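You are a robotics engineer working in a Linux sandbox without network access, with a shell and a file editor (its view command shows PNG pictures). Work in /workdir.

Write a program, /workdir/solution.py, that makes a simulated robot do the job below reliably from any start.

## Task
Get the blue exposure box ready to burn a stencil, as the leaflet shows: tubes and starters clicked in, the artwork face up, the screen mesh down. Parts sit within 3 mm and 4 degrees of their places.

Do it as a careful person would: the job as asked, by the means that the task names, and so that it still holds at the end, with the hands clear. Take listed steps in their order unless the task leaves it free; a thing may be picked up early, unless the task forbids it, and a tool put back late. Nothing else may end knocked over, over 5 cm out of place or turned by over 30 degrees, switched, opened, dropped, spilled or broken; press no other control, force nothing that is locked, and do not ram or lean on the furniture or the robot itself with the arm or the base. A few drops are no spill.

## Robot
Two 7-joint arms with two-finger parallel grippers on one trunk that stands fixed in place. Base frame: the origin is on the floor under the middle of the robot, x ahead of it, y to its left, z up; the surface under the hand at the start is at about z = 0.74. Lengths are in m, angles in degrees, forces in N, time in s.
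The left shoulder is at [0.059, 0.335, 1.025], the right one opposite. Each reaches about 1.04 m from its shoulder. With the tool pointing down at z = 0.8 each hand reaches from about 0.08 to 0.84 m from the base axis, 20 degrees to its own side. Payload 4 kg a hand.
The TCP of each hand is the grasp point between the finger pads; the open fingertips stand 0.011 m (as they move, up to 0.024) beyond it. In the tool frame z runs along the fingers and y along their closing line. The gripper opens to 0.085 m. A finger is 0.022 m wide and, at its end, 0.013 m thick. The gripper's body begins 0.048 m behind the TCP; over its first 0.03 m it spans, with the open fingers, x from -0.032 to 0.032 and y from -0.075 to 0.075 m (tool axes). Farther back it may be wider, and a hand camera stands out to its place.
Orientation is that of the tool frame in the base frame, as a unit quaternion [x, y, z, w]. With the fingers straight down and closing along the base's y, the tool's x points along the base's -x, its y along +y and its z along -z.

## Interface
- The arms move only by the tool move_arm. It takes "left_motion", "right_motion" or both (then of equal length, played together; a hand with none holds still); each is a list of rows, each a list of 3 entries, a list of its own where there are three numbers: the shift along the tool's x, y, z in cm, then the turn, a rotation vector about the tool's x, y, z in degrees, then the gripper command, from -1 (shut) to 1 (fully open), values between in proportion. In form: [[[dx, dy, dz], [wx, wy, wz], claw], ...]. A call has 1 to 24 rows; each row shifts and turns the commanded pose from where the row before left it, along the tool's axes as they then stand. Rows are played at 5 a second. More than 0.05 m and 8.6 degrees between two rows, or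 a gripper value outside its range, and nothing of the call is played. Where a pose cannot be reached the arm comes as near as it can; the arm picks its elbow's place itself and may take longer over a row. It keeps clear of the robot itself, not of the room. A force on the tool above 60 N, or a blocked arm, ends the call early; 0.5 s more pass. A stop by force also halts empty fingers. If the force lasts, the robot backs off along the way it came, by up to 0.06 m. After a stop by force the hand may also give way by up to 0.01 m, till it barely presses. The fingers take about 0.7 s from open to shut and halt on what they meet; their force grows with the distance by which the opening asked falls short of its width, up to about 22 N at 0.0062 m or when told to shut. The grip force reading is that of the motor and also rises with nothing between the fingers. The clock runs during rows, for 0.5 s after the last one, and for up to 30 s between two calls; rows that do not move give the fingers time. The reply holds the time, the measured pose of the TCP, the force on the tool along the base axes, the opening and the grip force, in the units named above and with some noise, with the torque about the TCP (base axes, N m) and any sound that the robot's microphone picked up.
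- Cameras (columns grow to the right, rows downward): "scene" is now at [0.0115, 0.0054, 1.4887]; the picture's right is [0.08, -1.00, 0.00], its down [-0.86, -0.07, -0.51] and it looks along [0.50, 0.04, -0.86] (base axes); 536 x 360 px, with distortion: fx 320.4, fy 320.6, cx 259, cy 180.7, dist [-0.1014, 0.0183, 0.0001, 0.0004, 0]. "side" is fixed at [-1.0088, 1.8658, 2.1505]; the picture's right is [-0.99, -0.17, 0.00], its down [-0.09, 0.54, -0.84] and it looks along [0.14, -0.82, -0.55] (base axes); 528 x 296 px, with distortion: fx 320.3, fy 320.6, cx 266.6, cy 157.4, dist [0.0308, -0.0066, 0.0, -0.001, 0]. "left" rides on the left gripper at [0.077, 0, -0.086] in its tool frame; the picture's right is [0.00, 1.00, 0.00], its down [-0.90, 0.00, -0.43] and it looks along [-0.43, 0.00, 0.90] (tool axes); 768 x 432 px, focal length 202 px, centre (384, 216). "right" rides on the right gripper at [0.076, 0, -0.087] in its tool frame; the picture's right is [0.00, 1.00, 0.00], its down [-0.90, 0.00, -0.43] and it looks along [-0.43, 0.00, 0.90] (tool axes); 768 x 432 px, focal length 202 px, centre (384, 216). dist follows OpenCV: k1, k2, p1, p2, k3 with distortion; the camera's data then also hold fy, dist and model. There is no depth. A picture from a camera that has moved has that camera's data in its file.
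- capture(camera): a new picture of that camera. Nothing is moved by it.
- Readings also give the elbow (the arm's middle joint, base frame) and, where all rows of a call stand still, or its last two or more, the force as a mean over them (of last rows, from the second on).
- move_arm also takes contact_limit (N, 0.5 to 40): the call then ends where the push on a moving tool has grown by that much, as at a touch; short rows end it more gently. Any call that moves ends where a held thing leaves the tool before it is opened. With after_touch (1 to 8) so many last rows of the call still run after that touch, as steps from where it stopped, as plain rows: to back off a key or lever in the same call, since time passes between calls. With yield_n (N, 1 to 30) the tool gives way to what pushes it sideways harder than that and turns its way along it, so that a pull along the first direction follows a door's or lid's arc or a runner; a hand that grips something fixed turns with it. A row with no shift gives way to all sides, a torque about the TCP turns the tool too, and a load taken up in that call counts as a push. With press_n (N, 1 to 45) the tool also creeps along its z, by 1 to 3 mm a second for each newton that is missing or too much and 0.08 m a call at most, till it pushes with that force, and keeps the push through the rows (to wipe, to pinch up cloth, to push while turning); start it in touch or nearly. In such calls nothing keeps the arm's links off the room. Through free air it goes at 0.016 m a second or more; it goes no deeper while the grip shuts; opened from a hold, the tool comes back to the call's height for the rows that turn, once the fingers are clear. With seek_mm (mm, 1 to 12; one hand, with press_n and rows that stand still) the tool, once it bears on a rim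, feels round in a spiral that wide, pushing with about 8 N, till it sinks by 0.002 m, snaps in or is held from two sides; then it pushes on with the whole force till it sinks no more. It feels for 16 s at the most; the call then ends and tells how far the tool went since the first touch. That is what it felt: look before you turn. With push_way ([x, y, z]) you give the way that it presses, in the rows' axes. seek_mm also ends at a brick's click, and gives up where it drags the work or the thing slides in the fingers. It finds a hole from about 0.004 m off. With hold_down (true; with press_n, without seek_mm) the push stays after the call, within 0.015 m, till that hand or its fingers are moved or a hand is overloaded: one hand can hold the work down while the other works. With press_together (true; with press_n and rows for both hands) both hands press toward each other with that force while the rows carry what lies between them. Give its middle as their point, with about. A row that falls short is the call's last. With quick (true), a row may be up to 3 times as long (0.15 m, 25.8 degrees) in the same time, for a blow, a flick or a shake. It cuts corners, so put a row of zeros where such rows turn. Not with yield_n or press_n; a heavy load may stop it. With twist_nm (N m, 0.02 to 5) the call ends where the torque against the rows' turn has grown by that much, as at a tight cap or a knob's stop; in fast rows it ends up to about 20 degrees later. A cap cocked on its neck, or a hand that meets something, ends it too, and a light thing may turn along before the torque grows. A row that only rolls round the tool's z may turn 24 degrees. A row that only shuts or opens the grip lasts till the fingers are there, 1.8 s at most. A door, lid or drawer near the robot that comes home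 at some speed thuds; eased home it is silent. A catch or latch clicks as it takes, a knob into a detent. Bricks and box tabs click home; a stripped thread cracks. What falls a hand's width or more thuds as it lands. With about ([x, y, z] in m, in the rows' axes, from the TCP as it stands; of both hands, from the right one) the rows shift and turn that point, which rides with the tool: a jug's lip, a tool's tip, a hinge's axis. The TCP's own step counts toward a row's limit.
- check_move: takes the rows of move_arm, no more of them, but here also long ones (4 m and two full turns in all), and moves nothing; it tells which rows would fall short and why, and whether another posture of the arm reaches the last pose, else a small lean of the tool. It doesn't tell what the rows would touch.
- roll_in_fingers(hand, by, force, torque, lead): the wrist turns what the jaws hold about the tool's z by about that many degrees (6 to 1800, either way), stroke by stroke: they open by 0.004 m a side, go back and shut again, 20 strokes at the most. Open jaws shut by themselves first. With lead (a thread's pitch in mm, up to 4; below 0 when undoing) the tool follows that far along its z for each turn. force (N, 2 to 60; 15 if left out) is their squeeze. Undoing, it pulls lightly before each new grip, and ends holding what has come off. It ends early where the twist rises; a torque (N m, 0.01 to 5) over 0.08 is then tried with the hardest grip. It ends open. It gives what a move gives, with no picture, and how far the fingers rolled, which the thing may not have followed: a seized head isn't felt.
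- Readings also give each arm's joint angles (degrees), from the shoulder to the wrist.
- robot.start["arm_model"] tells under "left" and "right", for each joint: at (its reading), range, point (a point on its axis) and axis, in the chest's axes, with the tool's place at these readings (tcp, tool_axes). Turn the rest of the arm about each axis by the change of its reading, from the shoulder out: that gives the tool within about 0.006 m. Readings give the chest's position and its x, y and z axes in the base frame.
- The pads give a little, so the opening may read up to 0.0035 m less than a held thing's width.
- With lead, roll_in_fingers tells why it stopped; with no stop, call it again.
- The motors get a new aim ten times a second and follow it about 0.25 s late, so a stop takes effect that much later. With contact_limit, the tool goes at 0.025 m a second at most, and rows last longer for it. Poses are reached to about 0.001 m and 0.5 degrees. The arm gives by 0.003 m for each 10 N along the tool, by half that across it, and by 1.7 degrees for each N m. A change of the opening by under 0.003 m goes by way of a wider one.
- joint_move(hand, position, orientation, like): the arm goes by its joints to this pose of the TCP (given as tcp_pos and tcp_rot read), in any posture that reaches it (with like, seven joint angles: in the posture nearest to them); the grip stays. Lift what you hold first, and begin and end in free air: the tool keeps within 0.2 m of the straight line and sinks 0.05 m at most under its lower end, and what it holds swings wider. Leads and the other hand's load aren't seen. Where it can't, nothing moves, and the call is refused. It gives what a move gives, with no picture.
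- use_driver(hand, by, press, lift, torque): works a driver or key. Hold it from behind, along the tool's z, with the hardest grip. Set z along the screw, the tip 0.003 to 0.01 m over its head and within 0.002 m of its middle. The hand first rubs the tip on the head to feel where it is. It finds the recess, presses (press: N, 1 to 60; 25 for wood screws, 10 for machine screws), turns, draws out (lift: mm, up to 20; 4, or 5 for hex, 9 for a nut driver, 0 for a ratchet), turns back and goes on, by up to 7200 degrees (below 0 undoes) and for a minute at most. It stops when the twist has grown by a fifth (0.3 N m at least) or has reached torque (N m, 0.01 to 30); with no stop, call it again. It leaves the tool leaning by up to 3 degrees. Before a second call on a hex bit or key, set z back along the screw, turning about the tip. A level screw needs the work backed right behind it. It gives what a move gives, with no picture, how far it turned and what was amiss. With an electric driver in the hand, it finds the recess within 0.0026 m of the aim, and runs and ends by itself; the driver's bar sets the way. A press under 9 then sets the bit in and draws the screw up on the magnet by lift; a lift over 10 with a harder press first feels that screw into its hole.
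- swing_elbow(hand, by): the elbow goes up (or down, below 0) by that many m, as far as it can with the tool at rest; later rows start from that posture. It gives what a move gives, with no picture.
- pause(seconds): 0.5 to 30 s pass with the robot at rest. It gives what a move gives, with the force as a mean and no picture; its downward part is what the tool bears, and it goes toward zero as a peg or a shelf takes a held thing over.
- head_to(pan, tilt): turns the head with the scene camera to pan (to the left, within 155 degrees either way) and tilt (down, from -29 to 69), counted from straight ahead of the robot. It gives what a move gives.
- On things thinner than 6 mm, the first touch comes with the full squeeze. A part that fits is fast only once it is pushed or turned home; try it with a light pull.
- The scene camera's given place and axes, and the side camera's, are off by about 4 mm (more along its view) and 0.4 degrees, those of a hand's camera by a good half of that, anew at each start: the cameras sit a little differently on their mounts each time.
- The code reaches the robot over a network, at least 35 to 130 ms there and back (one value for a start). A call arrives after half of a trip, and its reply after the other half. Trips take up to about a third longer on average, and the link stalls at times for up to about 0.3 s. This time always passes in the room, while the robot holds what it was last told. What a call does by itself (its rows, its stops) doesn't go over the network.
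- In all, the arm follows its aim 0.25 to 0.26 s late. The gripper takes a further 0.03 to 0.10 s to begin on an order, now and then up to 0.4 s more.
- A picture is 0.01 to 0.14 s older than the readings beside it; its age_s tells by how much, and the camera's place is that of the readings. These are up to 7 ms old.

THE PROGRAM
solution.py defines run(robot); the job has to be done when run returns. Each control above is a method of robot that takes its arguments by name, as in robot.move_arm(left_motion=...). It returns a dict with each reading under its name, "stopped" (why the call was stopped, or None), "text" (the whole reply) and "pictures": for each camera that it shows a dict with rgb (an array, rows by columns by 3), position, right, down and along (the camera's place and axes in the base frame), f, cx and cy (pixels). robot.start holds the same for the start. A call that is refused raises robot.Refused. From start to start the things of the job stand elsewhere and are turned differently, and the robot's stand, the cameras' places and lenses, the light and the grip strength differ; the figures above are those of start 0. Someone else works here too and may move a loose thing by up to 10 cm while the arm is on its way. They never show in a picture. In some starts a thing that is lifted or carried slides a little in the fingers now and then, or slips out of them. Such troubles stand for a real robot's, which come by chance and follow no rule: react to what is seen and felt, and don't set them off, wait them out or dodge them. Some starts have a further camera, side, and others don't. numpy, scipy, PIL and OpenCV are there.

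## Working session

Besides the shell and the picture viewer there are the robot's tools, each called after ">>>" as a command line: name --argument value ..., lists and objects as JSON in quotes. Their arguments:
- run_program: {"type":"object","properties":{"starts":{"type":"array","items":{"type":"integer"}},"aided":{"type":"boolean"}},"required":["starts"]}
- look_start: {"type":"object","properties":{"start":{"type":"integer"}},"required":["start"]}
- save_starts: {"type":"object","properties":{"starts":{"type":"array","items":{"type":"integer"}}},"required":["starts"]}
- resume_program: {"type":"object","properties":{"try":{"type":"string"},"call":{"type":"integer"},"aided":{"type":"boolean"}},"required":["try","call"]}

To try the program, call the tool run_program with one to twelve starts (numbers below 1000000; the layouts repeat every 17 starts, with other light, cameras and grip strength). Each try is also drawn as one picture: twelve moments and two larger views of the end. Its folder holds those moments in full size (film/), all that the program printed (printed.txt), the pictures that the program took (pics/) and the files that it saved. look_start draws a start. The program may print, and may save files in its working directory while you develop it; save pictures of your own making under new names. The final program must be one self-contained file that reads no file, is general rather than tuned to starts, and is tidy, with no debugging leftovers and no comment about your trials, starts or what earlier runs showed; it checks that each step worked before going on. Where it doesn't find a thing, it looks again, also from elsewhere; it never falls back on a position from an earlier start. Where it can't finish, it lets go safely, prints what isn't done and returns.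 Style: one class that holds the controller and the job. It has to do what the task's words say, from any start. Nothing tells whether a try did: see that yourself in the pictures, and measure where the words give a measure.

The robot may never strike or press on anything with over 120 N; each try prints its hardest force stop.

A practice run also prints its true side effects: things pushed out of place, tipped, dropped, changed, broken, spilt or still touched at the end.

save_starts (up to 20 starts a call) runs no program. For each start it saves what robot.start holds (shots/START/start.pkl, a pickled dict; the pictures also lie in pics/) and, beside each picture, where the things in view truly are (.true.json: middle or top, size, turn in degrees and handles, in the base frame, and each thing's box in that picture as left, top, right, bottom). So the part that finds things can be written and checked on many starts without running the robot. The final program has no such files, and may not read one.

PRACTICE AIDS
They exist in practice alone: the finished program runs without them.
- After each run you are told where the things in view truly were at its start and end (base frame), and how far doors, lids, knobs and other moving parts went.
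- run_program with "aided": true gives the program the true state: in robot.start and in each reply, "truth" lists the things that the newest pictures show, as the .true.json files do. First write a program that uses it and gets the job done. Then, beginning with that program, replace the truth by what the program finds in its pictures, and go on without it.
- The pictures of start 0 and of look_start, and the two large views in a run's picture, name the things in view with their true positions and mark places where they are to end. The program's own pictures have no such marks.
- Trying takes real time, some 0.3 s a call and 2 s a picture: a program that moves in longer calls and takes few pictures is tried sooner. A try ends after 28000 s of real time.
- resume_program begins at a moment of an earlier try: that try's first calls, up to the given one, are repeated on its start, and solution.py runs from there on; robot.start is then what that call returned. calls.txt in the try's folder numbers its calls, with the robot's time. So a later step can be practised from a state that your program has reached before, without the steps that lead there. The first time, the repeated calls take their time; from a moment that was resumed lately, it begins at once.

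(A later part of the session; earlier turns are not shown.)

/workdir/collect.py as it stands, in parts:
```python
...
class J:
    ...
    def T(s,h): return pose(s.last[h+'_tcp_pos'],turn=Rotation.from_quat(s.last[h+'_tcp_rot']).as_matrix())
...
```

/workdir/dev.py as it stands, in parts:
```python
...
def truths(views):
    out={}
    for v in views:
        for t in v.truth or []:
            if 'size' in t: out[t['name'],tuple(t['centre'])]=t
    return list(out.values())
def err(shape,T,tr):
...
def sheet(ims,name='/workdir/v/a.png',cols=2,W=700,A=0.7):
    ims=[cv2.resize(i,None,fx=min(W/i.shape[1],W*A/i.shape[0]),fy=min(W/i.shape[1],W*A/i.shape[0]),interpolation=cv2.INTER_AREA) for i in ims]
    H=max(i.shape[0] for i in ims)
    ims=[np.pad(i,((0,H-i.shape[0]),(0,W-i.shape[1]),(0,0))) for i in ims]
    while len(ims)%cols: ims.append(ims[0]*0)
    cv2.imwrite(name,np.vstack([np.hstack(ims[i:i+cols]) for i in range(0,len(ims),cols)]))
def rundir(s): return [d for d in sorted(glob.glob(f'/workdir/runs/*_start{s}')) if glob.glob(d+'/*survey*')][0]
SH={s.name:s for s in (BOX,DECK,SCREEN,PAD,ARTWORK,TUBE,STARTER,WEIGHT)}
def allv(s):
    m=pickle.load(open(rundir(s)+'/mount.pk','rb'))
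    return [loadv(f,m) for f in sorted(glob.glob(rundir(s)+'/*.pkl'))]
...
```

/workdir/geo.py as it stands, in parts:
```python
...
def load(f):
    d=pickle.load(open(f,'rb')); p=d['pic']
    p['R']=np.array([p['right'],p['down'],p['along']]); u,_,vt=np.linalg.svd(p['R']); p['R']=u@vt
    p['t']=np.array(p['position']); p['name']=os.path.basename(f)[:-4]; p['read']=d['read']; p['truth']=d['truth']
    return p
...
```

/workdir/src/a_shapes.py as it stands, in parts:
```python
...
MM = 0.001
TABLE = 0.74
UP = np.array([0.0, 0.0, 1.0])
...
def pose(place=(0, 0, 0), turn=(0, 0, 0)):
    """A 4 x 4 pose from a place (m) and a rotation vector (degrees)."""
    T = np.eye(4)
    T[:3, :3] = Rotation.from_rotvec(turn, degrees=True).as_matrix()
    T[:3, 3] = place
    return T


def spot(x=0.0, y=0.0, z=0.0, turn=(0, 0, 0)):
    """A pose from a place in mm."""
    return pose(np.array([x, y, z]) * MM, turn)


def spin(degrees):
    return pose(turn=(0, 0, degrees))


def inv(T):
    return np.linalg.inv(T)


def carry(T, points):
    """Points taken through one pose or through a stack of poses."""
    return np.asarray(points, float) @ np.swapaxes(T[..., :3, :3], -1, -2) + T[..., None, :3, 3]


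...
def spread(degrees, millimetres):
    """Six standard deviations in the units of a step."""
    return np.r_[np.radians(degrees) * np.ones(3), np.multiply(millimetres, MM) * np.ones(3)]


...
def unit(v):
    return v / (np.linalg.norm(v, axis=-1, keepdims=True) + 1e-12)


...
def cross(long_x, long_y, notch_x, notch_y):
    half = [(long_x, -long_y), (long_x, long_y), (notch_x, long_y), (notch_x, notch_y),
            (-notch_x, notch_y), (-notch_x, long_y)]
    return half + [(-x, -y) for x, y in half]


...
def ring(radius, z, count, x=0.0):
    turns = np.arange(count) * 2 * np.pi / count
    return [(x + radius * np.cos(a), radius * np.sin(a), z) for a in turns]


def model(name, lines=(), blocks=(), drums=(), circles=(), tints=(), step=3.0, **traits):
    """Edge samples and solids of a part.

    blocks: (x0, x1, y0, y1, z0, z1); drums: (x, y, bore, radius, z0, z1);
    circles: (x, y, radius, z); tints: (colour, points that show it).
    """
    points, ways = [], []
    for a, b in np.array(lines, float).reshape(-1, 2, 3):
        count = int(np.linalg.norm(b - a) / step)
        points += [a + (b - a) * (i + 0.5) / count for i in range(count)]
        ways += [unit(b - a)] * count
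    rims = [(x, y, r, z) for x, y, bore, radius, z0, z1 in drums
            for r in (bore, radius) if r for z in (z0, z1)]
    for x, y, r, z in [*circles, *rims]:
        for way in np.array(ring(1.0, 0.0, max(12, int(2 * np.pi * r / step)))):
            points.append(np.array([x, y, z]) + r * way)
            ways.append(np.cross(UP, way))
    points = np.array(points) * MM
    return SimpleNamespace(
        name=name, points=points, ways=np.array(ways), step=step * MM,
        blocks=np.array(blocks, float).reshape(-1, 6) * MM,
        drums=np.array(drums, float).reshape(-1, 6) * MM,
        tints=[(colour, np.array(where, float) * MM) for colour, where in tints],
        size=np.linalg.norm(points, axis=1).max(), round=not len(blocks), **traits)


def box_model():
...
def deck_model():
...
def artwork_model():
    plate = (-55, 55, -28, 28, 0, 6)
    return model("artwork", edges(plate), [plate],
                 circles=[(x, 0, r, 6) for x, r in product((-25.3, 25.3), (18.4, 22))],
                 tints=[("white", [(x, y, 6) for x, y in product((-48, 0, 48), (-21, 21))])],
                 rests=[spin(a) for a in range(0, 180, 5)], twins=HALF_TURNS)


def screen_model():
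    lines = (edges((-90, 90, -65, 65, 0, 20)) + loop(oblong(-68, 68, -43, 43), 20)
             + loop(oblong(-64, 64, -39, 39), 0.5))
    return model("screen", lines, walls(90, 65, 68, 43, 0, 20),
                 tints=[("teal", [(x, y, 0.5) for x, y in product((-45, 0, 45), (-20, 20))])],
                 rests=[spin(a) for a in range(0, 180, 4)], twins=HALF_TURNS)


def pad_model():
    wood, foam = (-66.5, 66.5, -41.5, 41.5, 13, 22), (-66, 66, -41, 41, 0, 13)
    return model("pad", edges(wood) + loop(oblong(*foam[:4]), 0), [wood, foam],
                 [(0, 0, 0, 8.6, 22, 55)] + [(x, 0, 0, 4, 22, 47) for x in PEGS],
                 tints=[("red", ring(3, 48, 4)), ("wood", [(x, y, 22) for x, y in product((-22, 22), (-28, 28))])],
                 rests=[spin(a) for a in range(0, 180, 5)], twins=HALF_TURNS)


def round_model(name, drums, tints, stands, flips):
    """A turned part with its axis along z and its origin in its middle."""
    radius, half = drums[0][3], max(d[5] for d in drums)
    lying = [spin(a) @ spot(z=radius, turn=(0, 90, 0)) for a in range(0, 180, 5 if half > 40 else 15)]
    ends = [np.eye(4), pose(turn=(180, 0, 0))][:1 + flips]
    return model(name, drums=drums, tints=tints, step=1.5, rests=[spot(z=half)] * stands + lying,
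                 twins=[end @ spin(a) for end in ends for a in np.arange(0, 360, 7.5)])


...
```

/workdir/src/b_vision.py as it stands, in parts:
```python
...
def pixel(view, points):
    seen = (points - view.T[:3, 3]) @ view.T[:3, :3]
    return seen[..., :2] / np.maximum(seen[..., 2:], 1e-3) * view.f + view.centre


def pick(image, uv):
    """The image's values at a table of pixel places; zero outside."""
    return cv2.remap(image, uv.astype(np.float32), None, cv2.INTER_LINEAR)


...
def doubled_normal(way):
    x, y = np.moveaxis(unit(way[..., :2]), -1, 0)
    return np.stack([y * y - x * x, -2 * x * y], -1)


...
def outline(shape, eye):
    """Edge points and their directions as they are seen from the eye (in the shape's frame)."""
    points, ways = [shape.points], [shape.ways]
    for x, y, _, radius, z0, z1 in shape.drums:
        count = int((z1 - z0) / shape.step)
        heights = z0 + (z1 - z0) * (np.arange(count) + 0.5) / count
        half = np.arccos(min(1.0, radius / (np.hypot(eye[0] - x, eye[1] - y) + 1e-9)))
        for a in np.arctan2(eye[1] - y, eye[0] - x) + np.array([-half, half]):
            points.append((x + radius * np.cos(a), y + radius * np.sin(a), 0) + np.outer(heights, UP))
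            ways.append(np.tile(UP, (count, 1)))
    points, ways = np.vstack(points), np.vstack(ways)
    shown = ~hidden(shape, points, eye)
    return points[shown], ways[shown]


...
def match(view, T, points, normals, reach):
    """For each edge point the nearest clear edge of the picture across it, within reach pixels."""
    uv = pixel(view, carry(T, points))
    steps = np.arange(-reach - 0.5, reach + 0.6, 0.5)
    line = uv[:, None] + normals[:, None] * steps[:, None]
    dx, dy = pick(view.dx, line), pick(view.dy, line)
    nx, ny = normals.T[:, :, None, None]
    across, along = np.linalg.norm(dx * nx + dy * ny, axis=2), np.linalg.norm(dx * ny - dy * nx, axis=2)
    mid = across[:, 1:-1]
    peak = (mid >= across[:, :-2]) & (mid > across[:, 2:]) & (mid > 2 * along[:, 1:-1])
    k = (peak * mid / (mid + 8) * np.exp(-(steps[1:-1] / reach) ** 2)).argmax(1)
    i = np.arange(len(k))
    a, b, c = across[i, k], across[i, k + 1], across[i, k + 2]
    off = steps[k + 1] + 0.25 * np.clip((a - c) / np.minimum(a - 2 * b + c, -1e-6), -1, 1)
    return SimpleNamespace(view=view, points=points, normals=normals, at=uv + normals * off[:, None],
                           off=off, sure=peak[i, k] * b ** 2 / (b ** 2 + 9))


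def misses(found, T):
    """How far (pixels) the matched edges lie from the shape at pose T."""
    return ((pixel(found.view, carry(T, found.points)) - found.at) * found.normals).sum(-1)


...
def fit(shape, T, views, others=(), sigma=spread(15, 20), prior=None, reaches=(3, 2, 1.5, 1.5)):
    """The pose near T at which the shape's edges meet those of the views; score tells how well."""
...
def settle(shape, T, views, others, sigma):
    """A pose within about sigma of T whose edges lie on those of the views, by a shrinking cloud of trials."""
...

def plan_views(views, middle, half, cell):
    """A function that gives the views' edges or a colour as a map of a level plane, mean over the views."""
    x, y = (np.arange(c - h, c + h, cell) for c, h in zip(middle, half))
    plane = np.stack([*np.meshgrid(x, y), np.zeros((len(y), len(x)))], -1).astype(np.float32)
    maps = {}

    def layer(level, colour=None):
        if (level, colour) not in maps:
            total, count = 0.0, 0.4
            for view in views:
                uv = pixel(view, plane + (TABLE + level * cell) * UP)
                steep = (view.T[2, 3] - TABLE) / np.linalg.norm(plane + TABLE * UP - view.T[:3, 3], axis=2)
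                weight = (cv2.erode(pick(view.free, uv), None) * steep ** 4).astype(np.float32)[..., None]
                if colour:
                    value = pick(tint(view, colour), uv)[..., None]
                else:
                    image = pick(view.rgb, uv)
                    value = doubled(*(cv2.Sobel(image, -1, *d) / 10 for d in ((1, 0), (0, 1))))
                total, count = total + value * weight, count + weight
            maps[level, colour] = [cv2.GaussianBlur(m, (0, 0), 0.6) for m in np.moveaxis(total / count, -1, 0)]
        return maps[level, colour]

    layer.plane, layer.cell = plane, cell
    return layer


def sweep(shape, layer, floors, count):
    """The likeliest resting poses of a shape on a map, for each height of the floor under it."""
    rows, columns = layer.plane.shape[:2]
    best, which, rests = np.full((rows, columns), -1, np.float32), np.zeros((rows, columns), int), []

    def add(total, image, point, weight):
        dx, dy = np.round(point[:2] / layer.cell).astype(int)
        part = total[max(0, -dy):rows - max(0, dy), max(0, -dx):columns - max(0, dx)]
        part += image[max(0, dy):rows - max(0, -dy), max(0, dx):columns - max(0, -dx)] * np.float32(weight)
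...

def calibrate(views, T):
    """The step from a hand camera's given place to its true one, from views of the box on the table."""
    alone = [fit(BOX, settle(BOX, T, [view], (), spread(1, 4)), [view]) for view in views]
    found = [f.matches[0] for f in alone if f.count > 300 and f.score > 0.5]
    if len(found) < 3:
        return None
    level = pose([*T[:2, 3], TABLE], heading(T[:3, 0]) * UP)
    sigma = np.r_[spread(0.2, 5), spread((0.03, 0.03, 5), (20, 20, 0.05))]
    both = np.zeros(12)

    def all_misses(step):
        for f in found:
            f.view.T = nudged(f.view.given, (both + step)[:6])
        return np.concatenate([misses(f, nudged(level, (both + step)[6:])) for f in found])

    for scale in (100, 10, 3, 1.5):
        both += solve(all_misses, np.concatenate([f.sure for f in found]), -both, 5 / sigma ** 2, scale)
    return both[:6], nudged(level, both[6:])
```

View /workdir/v/a.png

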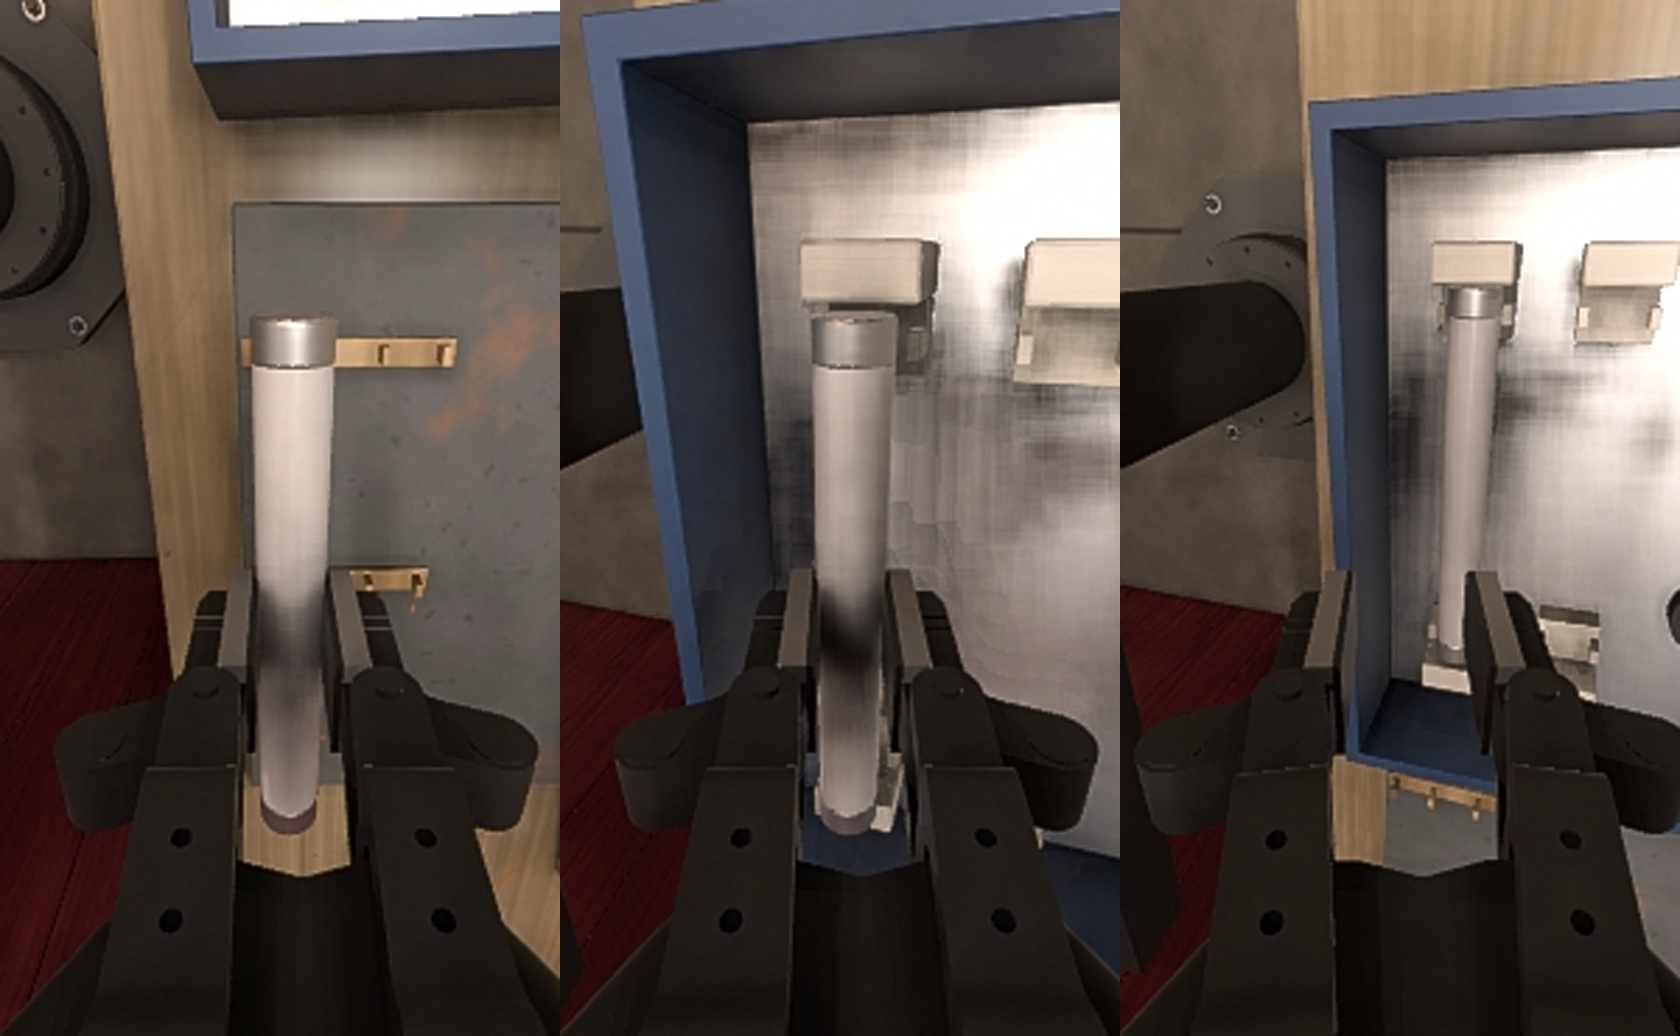

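```bash
cd /workdir; python - <<'E'
import re
s=open('src/a_shapes.py').read()
s=s.replace('''def model(name, lines=(), blocks=(), drums=(), circles=(), tints=(), step=3.0, **traits):''','''def model(name, lines=(), blocks=(), drums=(), circles=(), tints=(), step=3.0, lures=(), **traits):''')
s=s.replace('''    circles: (x, y, radius, z); tints: (colour, points that show it).
''','''    circles: (x, y, radius, z); tints: (colour, points that show it);
    lures: offsets at which a fit can look right and be wrong;
    rests: poses in which it lies on a floor; twins: turns that leave it the same.
''')
s=s.replace("name=name, points=points, ways=np.array(ways), step=step * MM,","name=name, points=points, ways=np.array(ways), step=step * MM, lures=lures,")
s=s[:s.index("def round_model")]+'''def round_model(name, bore, radius, half, colour, where, **more):
    """A turned part with its axis along z and its origin in its middle."""
    standing = [spot(z=half)] if half < 2 * radius else []
    lying = [spin(a) @ spot(z=radius, turn=(0, 90, 0)) for a in range(0, 180, 15 if standing else 5)]
    twins = [pose(turn=(end, 0, 0)) @ spin(a) for end in (0, 180) for a in np.arange(0, 360, 7.5)]
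    return model(name, drums=[(0, 0, bore, radius, -half, half)], tints=[(colour, where)], step=1.5,
                 rests=standing + lying, twins=twins, **more)


HALF_TURNS = [np.eye(4), spin(180)]
TUBE_ROWS = (46.0, 4.0)
SOCKETS = ((-45.2, -46.4), (45.2, -46.4))
PEGS = (-42.3, 42.3)
BOX, DECK, ARTWORK, SCREEN, PAD = box_model(), deck_model(), artwork_model(), screen_model(), pad_model()
TUBE = round_model("tube", 0, 7.75, 68, "white", [(0, 0, z) for z in range(-50, 51, 20)],
                   circles=[(0, 0, 7.8, z) for z in (-59.6, 59.6)], lures=[spot(z=z) for z in (-9, -4, 4, 9)])
STARTER = round_model("starter", 0, 10.4, 18, "green", ring(4, 10, 3) + ring(4, -10, 3))
WEIGHT = round_model("weight", 5.5, 21, 10, "grey", ring(13, 0, 6),
                     lures=[pose(turn=way) for way in ring(18, 0, 6)])

'''
open('src/a_shapes.py','w').write(s)
s=open('src/b_vision.py').read()
s=s.replace("& (mid > 2 * along[:, 1:-1])","& (mid > 1.2 * along[:, 1:-1])")
s=s.replace("sure=peak[i, k] * b ** 2 / (b ** 2 + 9))","sure=peak[i, k] * b ** 2 / (b ** 2 + along[i, k + 1] ** 2 + 9))")
s=s.replace('''def plan_views(''','''def measure(shape, T, views, others=(), sigma=spread(5, 4)):
    """The best fit of a shape that lies within about sigma of T."""
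    best = max((fit(shape, start, views, others, 2 * sigma, T)
                for start in (T, settle(shape, T, views, others, sigma))), key=lambda f: f.score)
    rivals = [fit(shape, best.T @ lure, views, others, 2 * sigma) for lure in shape.lures]
    return max([best] + rivals, key=lambda f: f.score)


def plan_views(''')
s+='''
def stereo(first, second):
    """Points of the room (base frame) from two views taken a few centimetres apart."""
    base = second.T[:3, 3] - first.T[:3, 3]
    right = unit(base)
    below = unit(np.cross(-UP, right))
    axes = np.c_[right, below, np.cross(right, below)]
    focal, middle = 150.0, np.array([360, 130])
    u, v = np.meshgrid(np.arange(2 * middle[0]), np.arange(2 * middle[1]))
    rays = np.stack([(u - middle[0]) / focal, (v - middle[1]) / focal, np.ones(u.shape)], -1) @ axes.T
    greys, free = [], []
    for view in (first, second):
        uv = pixel(view, view.T[:3, 3] + rays)
        greys.append(pick(view.rgb, uv).astype(np.uint8))
        free.append(cv2.erode(pick(view.free, uv), np.ones((7, 7))) > 0.99)
    matcher = cv2.StereoSGBM_create(0, 64, 5, P1=400, P2=3000, disp12MaxDiff=1, uniquenessRatio=20,
                                    speckleWindowSize=150, speckleRange=1)
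    shift = matcher.compute(*greys) / 16
    lively = cv2.blur(np.abs(cv2.Sobel(greys[0], cv2.CV_32F, 1, 0)).sum(2), (3, 3)) > 24
    good = (shift > 4) & lively & free[0] & free[1][v, np.maximum(u - shift, 0).astype(int)]
    return first.T[:3, 3] + rays[good] * (focal * np.linalg.norm(base) / shift[good])[:, None]


def distance(shape, points):
    """Signed distance of points (in the shape's frame) from its solids."""
    p = points[..., None, :]
    outside = [np.maximum(shape.blocks[:, 0::2] - p, p - shape.blocks[:, 1::2])]
    x, y, bore, radius, z0, z1 = shape.drums.T
    r = np.hypot(p[..., 0] - x, p[..., 1] - y)
    outside.append(np.stack([np.maximum(r - radius, np.where(bore > 0, bore - r, -1)),
                             np.maximum(z0 - p[..., 2], p[..., 2] - z1)], -1))
    return np.concatenate([np.linalg.norm(np.maximum(d, 0), axis=-1) + np.minimum(d.max(-1), 0)
                           for d in outside], -1).min(-1)


def collides(shape, T, others):
    """Whether a shape at T would be well inside the table or one of the others."""
    points = carry(T, np.vstack([shape.points, shape.points * 0.6]))
    return points[:, 2].min() < TABLE - 8 * MM or any(
        np.linalg.norm(T[:3, 3] - To[:3, 3]) < shape.size + other.size
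        and np.mean(distance(other, carry(inv(To), points)) < -1.5 * MM) > 0.04 for other, To in others)

'''
open('src/b_vision.py','w').write(s)
E
cat > t4.py <<'E'
from dev import *
for s in map(int,sys.argv[1:]):
    V=allv(s); tr=truths(V)
    S=[v for v in V if 'survey' in v.name][::2]
    t0=time.time(); layer=plan_views(S,(0.55,0.05),(0.42,0.72),0.004); known=[]; o=[]
    for sh,n in ((BOX,1),(DECK,1),(SCREEN,1),(PAD,1),(ARTWORK,1),(TUBE,2),(STARTER,2),(WEIGHT,2)):
        C=sweep(sh,layer,(0,) if sh is BOX else (4,14),3 if n==1 else 14)
        F=[measure(sh,T,S,known) for T in C if not collides(sh,T,known)]
        F.sort(key=lambda f:-f.score); k=0; o.append('|'+sh.name[:3])
        for f in F:
            if collides(sh,f.T,known): continue
            e,a,_=err(sh,f.T,tr)
            if k<n: known.append((sh,f.T)); o.append('%.2f(%.0f,%.0f)'%(f.score,np.linalg.norm(e),a)+'!!!'*int(np.linalg.norm(e)>6))
            else: o.append('>%.2f'%f.score); break
            k+=1
    print(s,'%.0fs'%(time.time()-t0),*o)
    pickle.dump([(sh.name,T) for sh,T in known],open(rundir(s)+'/known.pk','wb'))
E
cat > par.sh <<'E'
export OMP_NUM_THREADS=1 OPENBLAS_NUM_THREADS=1; (python "$@" 17 18 19 20 21 22 23 24 > o1.txt 2>&1 & python "$@" 25 26 27 28 29 30 31 32 33 > o2.txt 2>&1; wait); cat o1.txt o2.txt
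E
bash par.sh t4.py
```

```text
17 41s |box 0.81(1,-1) >0.20 |dec 0.80(0,0) >0.32 |scr 0.79(1,0) |pad 0.67(1,-0) >0.14 |art 0.84(1,-0) |tub 0.65(2,1) |sta 0.82(1,7) 0.81(2,4) >0.47 |wei 0.47(520,79)!!! 0.46(564,88)!!!
18 43s |box 0.68(1,-0) |dec 0.81(1,-0) >0.33 |scr 0.80(2,1) |pad 0.73(3,1) >0.12 |art 0.88(0,-0) |tub 0.75(2,-1) 0.71(12,-3)!!! |sta 0.73(1,2) 0.70(0,3) >0.36 |wei 0.85(2,1) 0.57(458,63)!!! >0.56
19 38s |box 0.77(1,-0) |dec 0.80(1,-0) >0.32 |scr 0.91(1,-0) |pad 0.81(1,0) |art 0.84(1,-0) |tub 0.75(8,-1)!!! 0.56(2,0) >0.33 |sta 0.68(2,2) 0.48(702,78)!!! >0.35 |wei 0.43(342,88)!!! 0.28(135,16)!!!
20 41s |box 0.74(0,0) |dec 0.80(1,0) >0.31 |scr 0.88(1,-0) |pad 0.73(2,-0) >0.13 |art 0.83(1,-1) |tub 0.67(3,-0) 0.64(2,0) >0.52 |sta 0.73(2,4) 0.61(1,1) >0.48 |wei 0.40(426,84)!!! 0.31(243,3)!!! >0.28
21 42s |box 0.76(1,0) |dec 0.81(0,-0) >0.30 |scr 0.85(1,-0) |pad 0.85(2,1) |art 0.85(0,-1) |tub 0.69(1,0) 0.69(1,-0) |sta 0.84(1,0) 0.76(2,3) >0.45 |wei 0.54(151,69)!!! 0.54(756,64)!!! >0.52
22 35s |box 0.73(2,-0) |dec 0.78(1,0) >0.29 |scr 0.85(2,-0) |pad 0.78(1,1) >0.15 |art 0.84(1,-1) |tub 0.65(3,-1) 0.58(0,-0) |sta 0.78(2,4) 0.75(0,1) >0.44 |wei 0.45(302,90)!!!
23 30s |box 0.77(1,-0) |dec 0.82(1,-0) |scr 0.82(1,0) |pad 0.78(1,-0) >0.15 |art 0.86(1,-0) |tub 0.75(8,-3)!!! 0.73(3,0) |sta 0.69(3,2) 0.57(6,3) >0.44 |wei 0.85(2,1) 0.84(2,0)
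24 41s |box 0.75(1,-0) |dec 0.72(2,-0) >0.29 |scr 0.81(1,0) |pad 0.78(1,0) >0.05 |art 0.78(1,-0) |tub 0.71(10,-1)!!! 0.69(1,-0) >0.57 |sta 0.77(2,3) 0.74(1,2) >0.48 |wei 0.72(1,4) 0.57(371,82)!!! >0.53
25 43s |box 0.71(1,-0) |dec 0.68(1,-0) >0.28 |scr 0.83(1,0) |pad 0.77(2,0) >0.06 |art 0.80(2,0) |tub 0.68(9,0)!!! 0.67(6,0)!!! >0.49 |sta 0.73(3,4) 0.66(1,3) >0.47 |wei 0.73(102,-17)!!!
26 38s |box 0.73(1,-0) |dec 0.76(1,-0) >0.36 |scr 0.93(2,0) |pad 0.84(1,0) |art 0.85(1,-0) |tub 0.77(2,-0) 0.69(3,-1) >0.47 |sta 0.88(2,4) 0.75(4,2) >0.45 |wei 0.49(360,88)!!! 0.46(338,89)!!! >0.42
27 41s |box 0.78(1,-0) |dec 0.78(1,0) >0.27 |scr 0.91(1,0) |pad 0.80(1,0) >0.15 |art 0.83(1,0) |tub 0.73(1,1) 0.68(2,0) >0.47 |sta 0.83(2,5) 0.76(2,4) >0.39 |wei 0.76(4,1) 0.44(264,81)!!! >0.39
28 44s |box 0.75(1,-1) |dec 0.81(1,-0) >0.30 |scr 0.85(2,0) |pad 0.82(2,0) >0.12 |art 0.87(1,0) |tub 0.74(7,-3)!!! 0.71(2,-0) >0.48 |sta 0.81(3,1) 0.67(2,3) >0.46 |wei 0.80(2,9) 0.59(324,83)!!! >0.55
29 36s |box 0.71(1,0) |dec 0.82(1,-0) >0.31 |scr 0.90(1,1) |pad 0.79(2,-0) >0.05 |art 0.88(1,0) |tub 0.71(3,-1) 0.61(7,-1)!!! >0.48 |sta 0.84(5,8) 0.82(3,1) >0.49 |wei 0.81(3,0)
30 36s |box 0.71(1,-0) |dec 0.71(0,-0) >0.28 |scr 0.90(1,-0) >0.52 |pad 0.77(1,-0) >0.06 |art 0.80(1,-1) |tub 0.71(4,-0) 0.67(3,-0) >0.45 |sta 0.82(2,5) 0.80(2,1) >0.41 |wei 0.52(573,82)!!! 0.41(670,83)!!!
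31 36s |box 0.76(2,0) |dec 0.78(1,-0) >0.26 |scr 0.79(2,1) |pad 0.73(1,-0) |art 0.90(1,-0) |tub 0.73(2,-0) 0.68(3,-0) >0.49 |sta 0.81(1,1) 0.79(2,3) >0.46 |wei 0.89(1,0) 0.59(335,61)!!! >0.59
32 39s |box 0.76(0,-0) |dec 0.78(1,0) |scr 0.82(1,-1) |pad 0.67(3,-0) >0.11 |art 0.85(1,0) |tub 0.70(10,-1)!!! 0.68(4,0) >0.28 |sta 0.85(9,2)!!! 0.70(3,5) >0.40 |wei 0.83(1,1) 0.59(489,85)!!! >0.40
33 36s |box 0.72(3,-0) |dec 0.80(2,-0) >0.29 |scr 0.92(1,-0) |pad 0.72(3,0) |art 0.88(1,-0) |tub 0.75(8,0)!!! 0.74(4,-0) >0.53 |sta 0.77(2,1) 0.76(3,2) >0.51 |wei 0.83(1,1)
```

```bash
cd /workdir; python - <<'E'
s=open('src/a_shapes.py').read()
s=s.replace("rests=standing + lying, twins=twins, **more)","rests=standing or lying, tumbled=lying if standing else [], twins=twins, **more)")
s=s.replace("step=3.0, lures=(), **traits):","step=3.0, lures=(), tumbled=(),\n          **traits):")
s=s.replace("lures=lures,","lures=lures, tumbled=tumbled,")
s=s.replace("rests: poses in which it lies on a floor; twins: turns that leave it the same.","rests, tumbled: poses on a floor, the right way up and not; twins: turns that leave it the same.")
open('src/a_shapes.py','w').write(s)
s=open('src/b_vision.py').read()
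s=s.replace("count = int((z1 - z0) / shape.step)\n","count = min(int((z1 - z0) / shape.step), 32)\n")
a=s.index("def sweep("); b=s.index("def calibrate(")
s=s[:a]+'''def sweep(shape, rests, layer, others, count):
    """The places on a map where the shape, in one of these poses over the table, is likeliest."""
    rows, columns = layer.plane.shape[:2]
    best, which = np.zeros((rows, columns), np.float32), np.zeros((rows, columns), int)

    def add(total, image, point, weight):
        dx, dy = np.round(point[:2] / layer.cell).astype(int)
        part = total[max(0, -dy):rows - max(0, dy), max(0, -dx):columns - max(0, dx)]
        part += image[max(0, dy):rows - max(0, -dy), max(0, dx):columns - max(0, -dx)] * np.float32(weight)

    for index, T in enumerate(rests):
        points, ways = outline(shape, carry(inv(T), [UP * 50])[0])
        points, ways = carry(T, points), ways @ T[:3, :3].T
        level = np.flatnonzero(np.abs(ways[:, 2]) < 0.7)
        some = level[::len(level) // 60 + 1]
        total = np.zeros((rows, columns), np.float32)
        for point, normal in zip(points[some], doubled_normal(ways[some])):
            for image, weight in zip(layer(round(point[2] / layer.cell)), normal):
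                add(total, image, point, weight / len(some))
        for colour, where in shape.tints:
            for point in carry(T, where):
                add(total, layer(round(point[2] / layer.cell), colour)[0], point, 0.3 / len(where) / len(shape.tints))
        which[total > best] = index
        best = np.maximum(best, total)
    found = []
    for _ in range(20 * count):
        row, column = np.unravel_index(best.argmax(), best.shape)
        T = pose(layer.plane[row, column] + TABLE * UP) @ rests[which[row, column]]
        cv2.circle(best, (int(column), int(row)), int(0.25 * shape.size / layer.cell) + 2, 0, -1)
        if not collides(shape, T, others):
            found.append(T)
        if len(found) == count:
            break
    return found


'''+s[b:]
s=s.replace("found, T):\n    \"\"\"How far","found, T):\n    \"\"\"How far")
open('src/b_vision.py','w').write(s)
s=open('t4.py').read()
s=s.replace("C=sweep(sh,layer,(0,) if sh is BOX else (4,14),3 if n==1 else 14)","C=sweep(sh,[spot(z=z)@r for r in sh.rests for z in ((0,) if sh is BOX else (0,8,16) if sh.round else (6,17))],layer,known,2 if n==1 else 8)").replace("0.004)","0.0035)")
open('t4.py','w').write(s)
E
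bash par.sh t4.py | sed 's/|box.*|tub/|tub/'
```

```text
17 39s |tub 0.53(2,1) 0.39(154,-89)!!! |sta 0.82(1,7) 0.81(2,4) >0.38 |wei 0.90(1,1) 0.85(1,0) >0.70
18 35s |tub 0.64(2,-1) 0.59(12,-3)!!! |sta 0.72(2,3) 0.69(0,3) >0.39 |wei 0.88(1,1) 0.85(2,2)
19 35s |tub 0.66(8,-2)!!! 0.45(4,-0) >0.44 |sta 0.74(2,6) 0.69(2,3) >0.28 |wei 0.86(2,1) 0.82(2,1) >0.74
20 38s |tub 0.53(241,-74)!!! 0.53(3,-0) >0.52 |sta 0.72(1,4) 0.60(1,1) >0.35 |wei 0.86(2,1) 0.82(1,1) >0.34
21 38s |tub 0.60(1,-1) 0.58(1,0) >0.35 |sta 0.84(1,0) 0.80(2,3) >0.42 |wei 0.85(1,2) 0.84(1,-1)
22 43s |tub 0.52(2,-1) 0.51(0,-0) >0.37 |sta 0.79(2,4) 0.75(1,2) >0.35 |wei 0.99(62,2)!!! 0.82(1,2) >0.80
23 38s |tub 0.62(3,0) 0.61(5,-1) >0.24 |sta 0.74(3,2) 0.57(4,3) >0.36 |wei 0.85(2,0) 0.84(2,1) >0.39
24 37s |tub 0.61(5,-1) 0.55(4,-1) >0.47 |sta 0.77(2,3) 0.71(1,2) >0.27 |wei 0.78(81,6)!!! 0.76(0,2) >0.73
25 40s |tub 0.60(9,0)!!! 0.54(14,0)!!! |sta 0.74(4,1) 0.67(1,3) >0.27 |wei 0.84(0,1) 0.77(0,3)
26 35s |tub 0.71(1,-0) 0.55(2,-0) >0.39 |sta 0.88(3,2) 0.73(3,1) >0.42 |wei 0.84(2,1) 0.83(2,3) >0.32
27 33s |tub 0.60(2,1) 0.56(8,0)!!! >0.38 |sta 0.83(2,5) 0.76(2,4) >0.47 |wei 0.82(1,1) 0.77(4,0)
28 37s |tub 0.61(2,-0) 0.61(2,-0) >0.51 |sta 0.81(3,1) 0.67(2,3) >0.40 |wei 0.83(1,1) 0.80(1,5) >0.40
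29 38s |tub 0.58(2,-0) 0.31(295,-75)!!! |sta 0.84(5,8) 0.83(3,1) >0.45 |wei 0.86(2,0) 0.82(2,0) >0.27
30 42s |tub 0.54(2,-0) |sta 0.82(2,3) 0.81(2,2) >0.32 |wei 0.91(155,18)!!! 0.81(1,2) >0.76
31 38s |tub 0.61(2,-0) 0.52(3,-0) >0.32 |sta 0.81(1,2) 0.78(1,2) >0.40 |wei 0.88(1,0) 0.88(1,0) >0.27
32 38s |tub 0.60(15,0)!!! 0.57(10,-0)!!! >0.42 |sta 0.84(3,1) 0.71(2,4) >0.36 |wei 0.83(1,1) 0.24(258,24)!!!
33 35s |tub 0.66(8,0)!!! 0.61(1,-0) >0.54 |sta 0.78(2,2) 0.75(3,2) >0.42 |wei 0.83(1,1) 0.76(1,4) >0.39
```

```bash
cd /workdir; cat > t5.py <<'E'
from dev import *
ims=[]
for s in map(int,sys.argv[1:]):
    V=allv(s); tr=truths(V)
    A=[v for v in V if 'survey' in v.name]; S=A[::2]
    known=[(SH[n],T) for n,T in pickle.load(open(rundir(s)+'/known.pk','rb'))][:5]
    layer=plan_views(S,(0.55,0.05),(0.42,0.72),0.0035)
    e=layer(3); w=layer(3,'white')[0]
    im=np.clip(np.dstack([w,np.hypot(*e),np.hypot(*e)])*255,0,255).astype(np.uint8).copy()
    P=lambda p:(int((p[0]-0.13)/0.0035),int((p[1]+0.67)/0.0035))
    for i,T in enumerate(sweep(TUBE,[spot(z=z)@r for r in TUBE.rests for z in (0,8,16)],layer,known,8)):
        a,b=carry(T,[[0,0,-0.068],[0,0,0.068]]); cv2.line(im,P(a),P(b),(0,0,255),1); cv2.putText(im,str(i),P(a),0,0.35,(0,255,0))
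    t0=time.time(); C=np.vstack([stereo(a,b) for a,b in zip(A[::2],A[1::2])]); print(len(C),time.time()-t0)
    C=C[(C[:,2]>0.70)&(C[:,2]<1.1)]; C=C[np.argsort(C[:,2])]
    h=np.zeros(im.shape,np.uint8); ij=((C[:,:2]-(0.13,-0.67))/0.0035).astype(int); ok=(ij>=0).all(1)&(ij[:,0]<h.shape[1])&(ij[:,1]<h.shape[0])
    h[ij[ok,1],ij[ok,0]]=cv2.applyColorMap(np.clip((C[ok,2]-0.73)/0.2*255,0,255).astype(np.uint8)[:,None],cv2.COLORMAP_JET)[:,0]
    ims+=[np.rot90(im[::-1],1),np.rot90(h[::-1],1)]
sheet(ims,cols=2,W=824)
E
python t5.py 17 29 30
```

```text
Traceback (most recent call last):
  File "/workdir/t5.py", line 13, in <module>
    t0=time.time(); C=np.vstack([stereo(a,b) for a,b in zip(A[::2],A[1::2])]); print(len(C),time.time()-t0)
                                 ~~~~~~^^^^^
  File "/workdir/all.py", line 531, in stereo
    good = (shift > 4) & lively & free[0] & free[1][v, np.maximum(u - shift, 0).astype(int)]
                                            ~~~~~~~^^^^^^^^^^^^^^^^^^^^^^^^^^^^^^^^^^^^^^^^^
IndexError: index 720 is out of bounds for axis 1 with size 720
```

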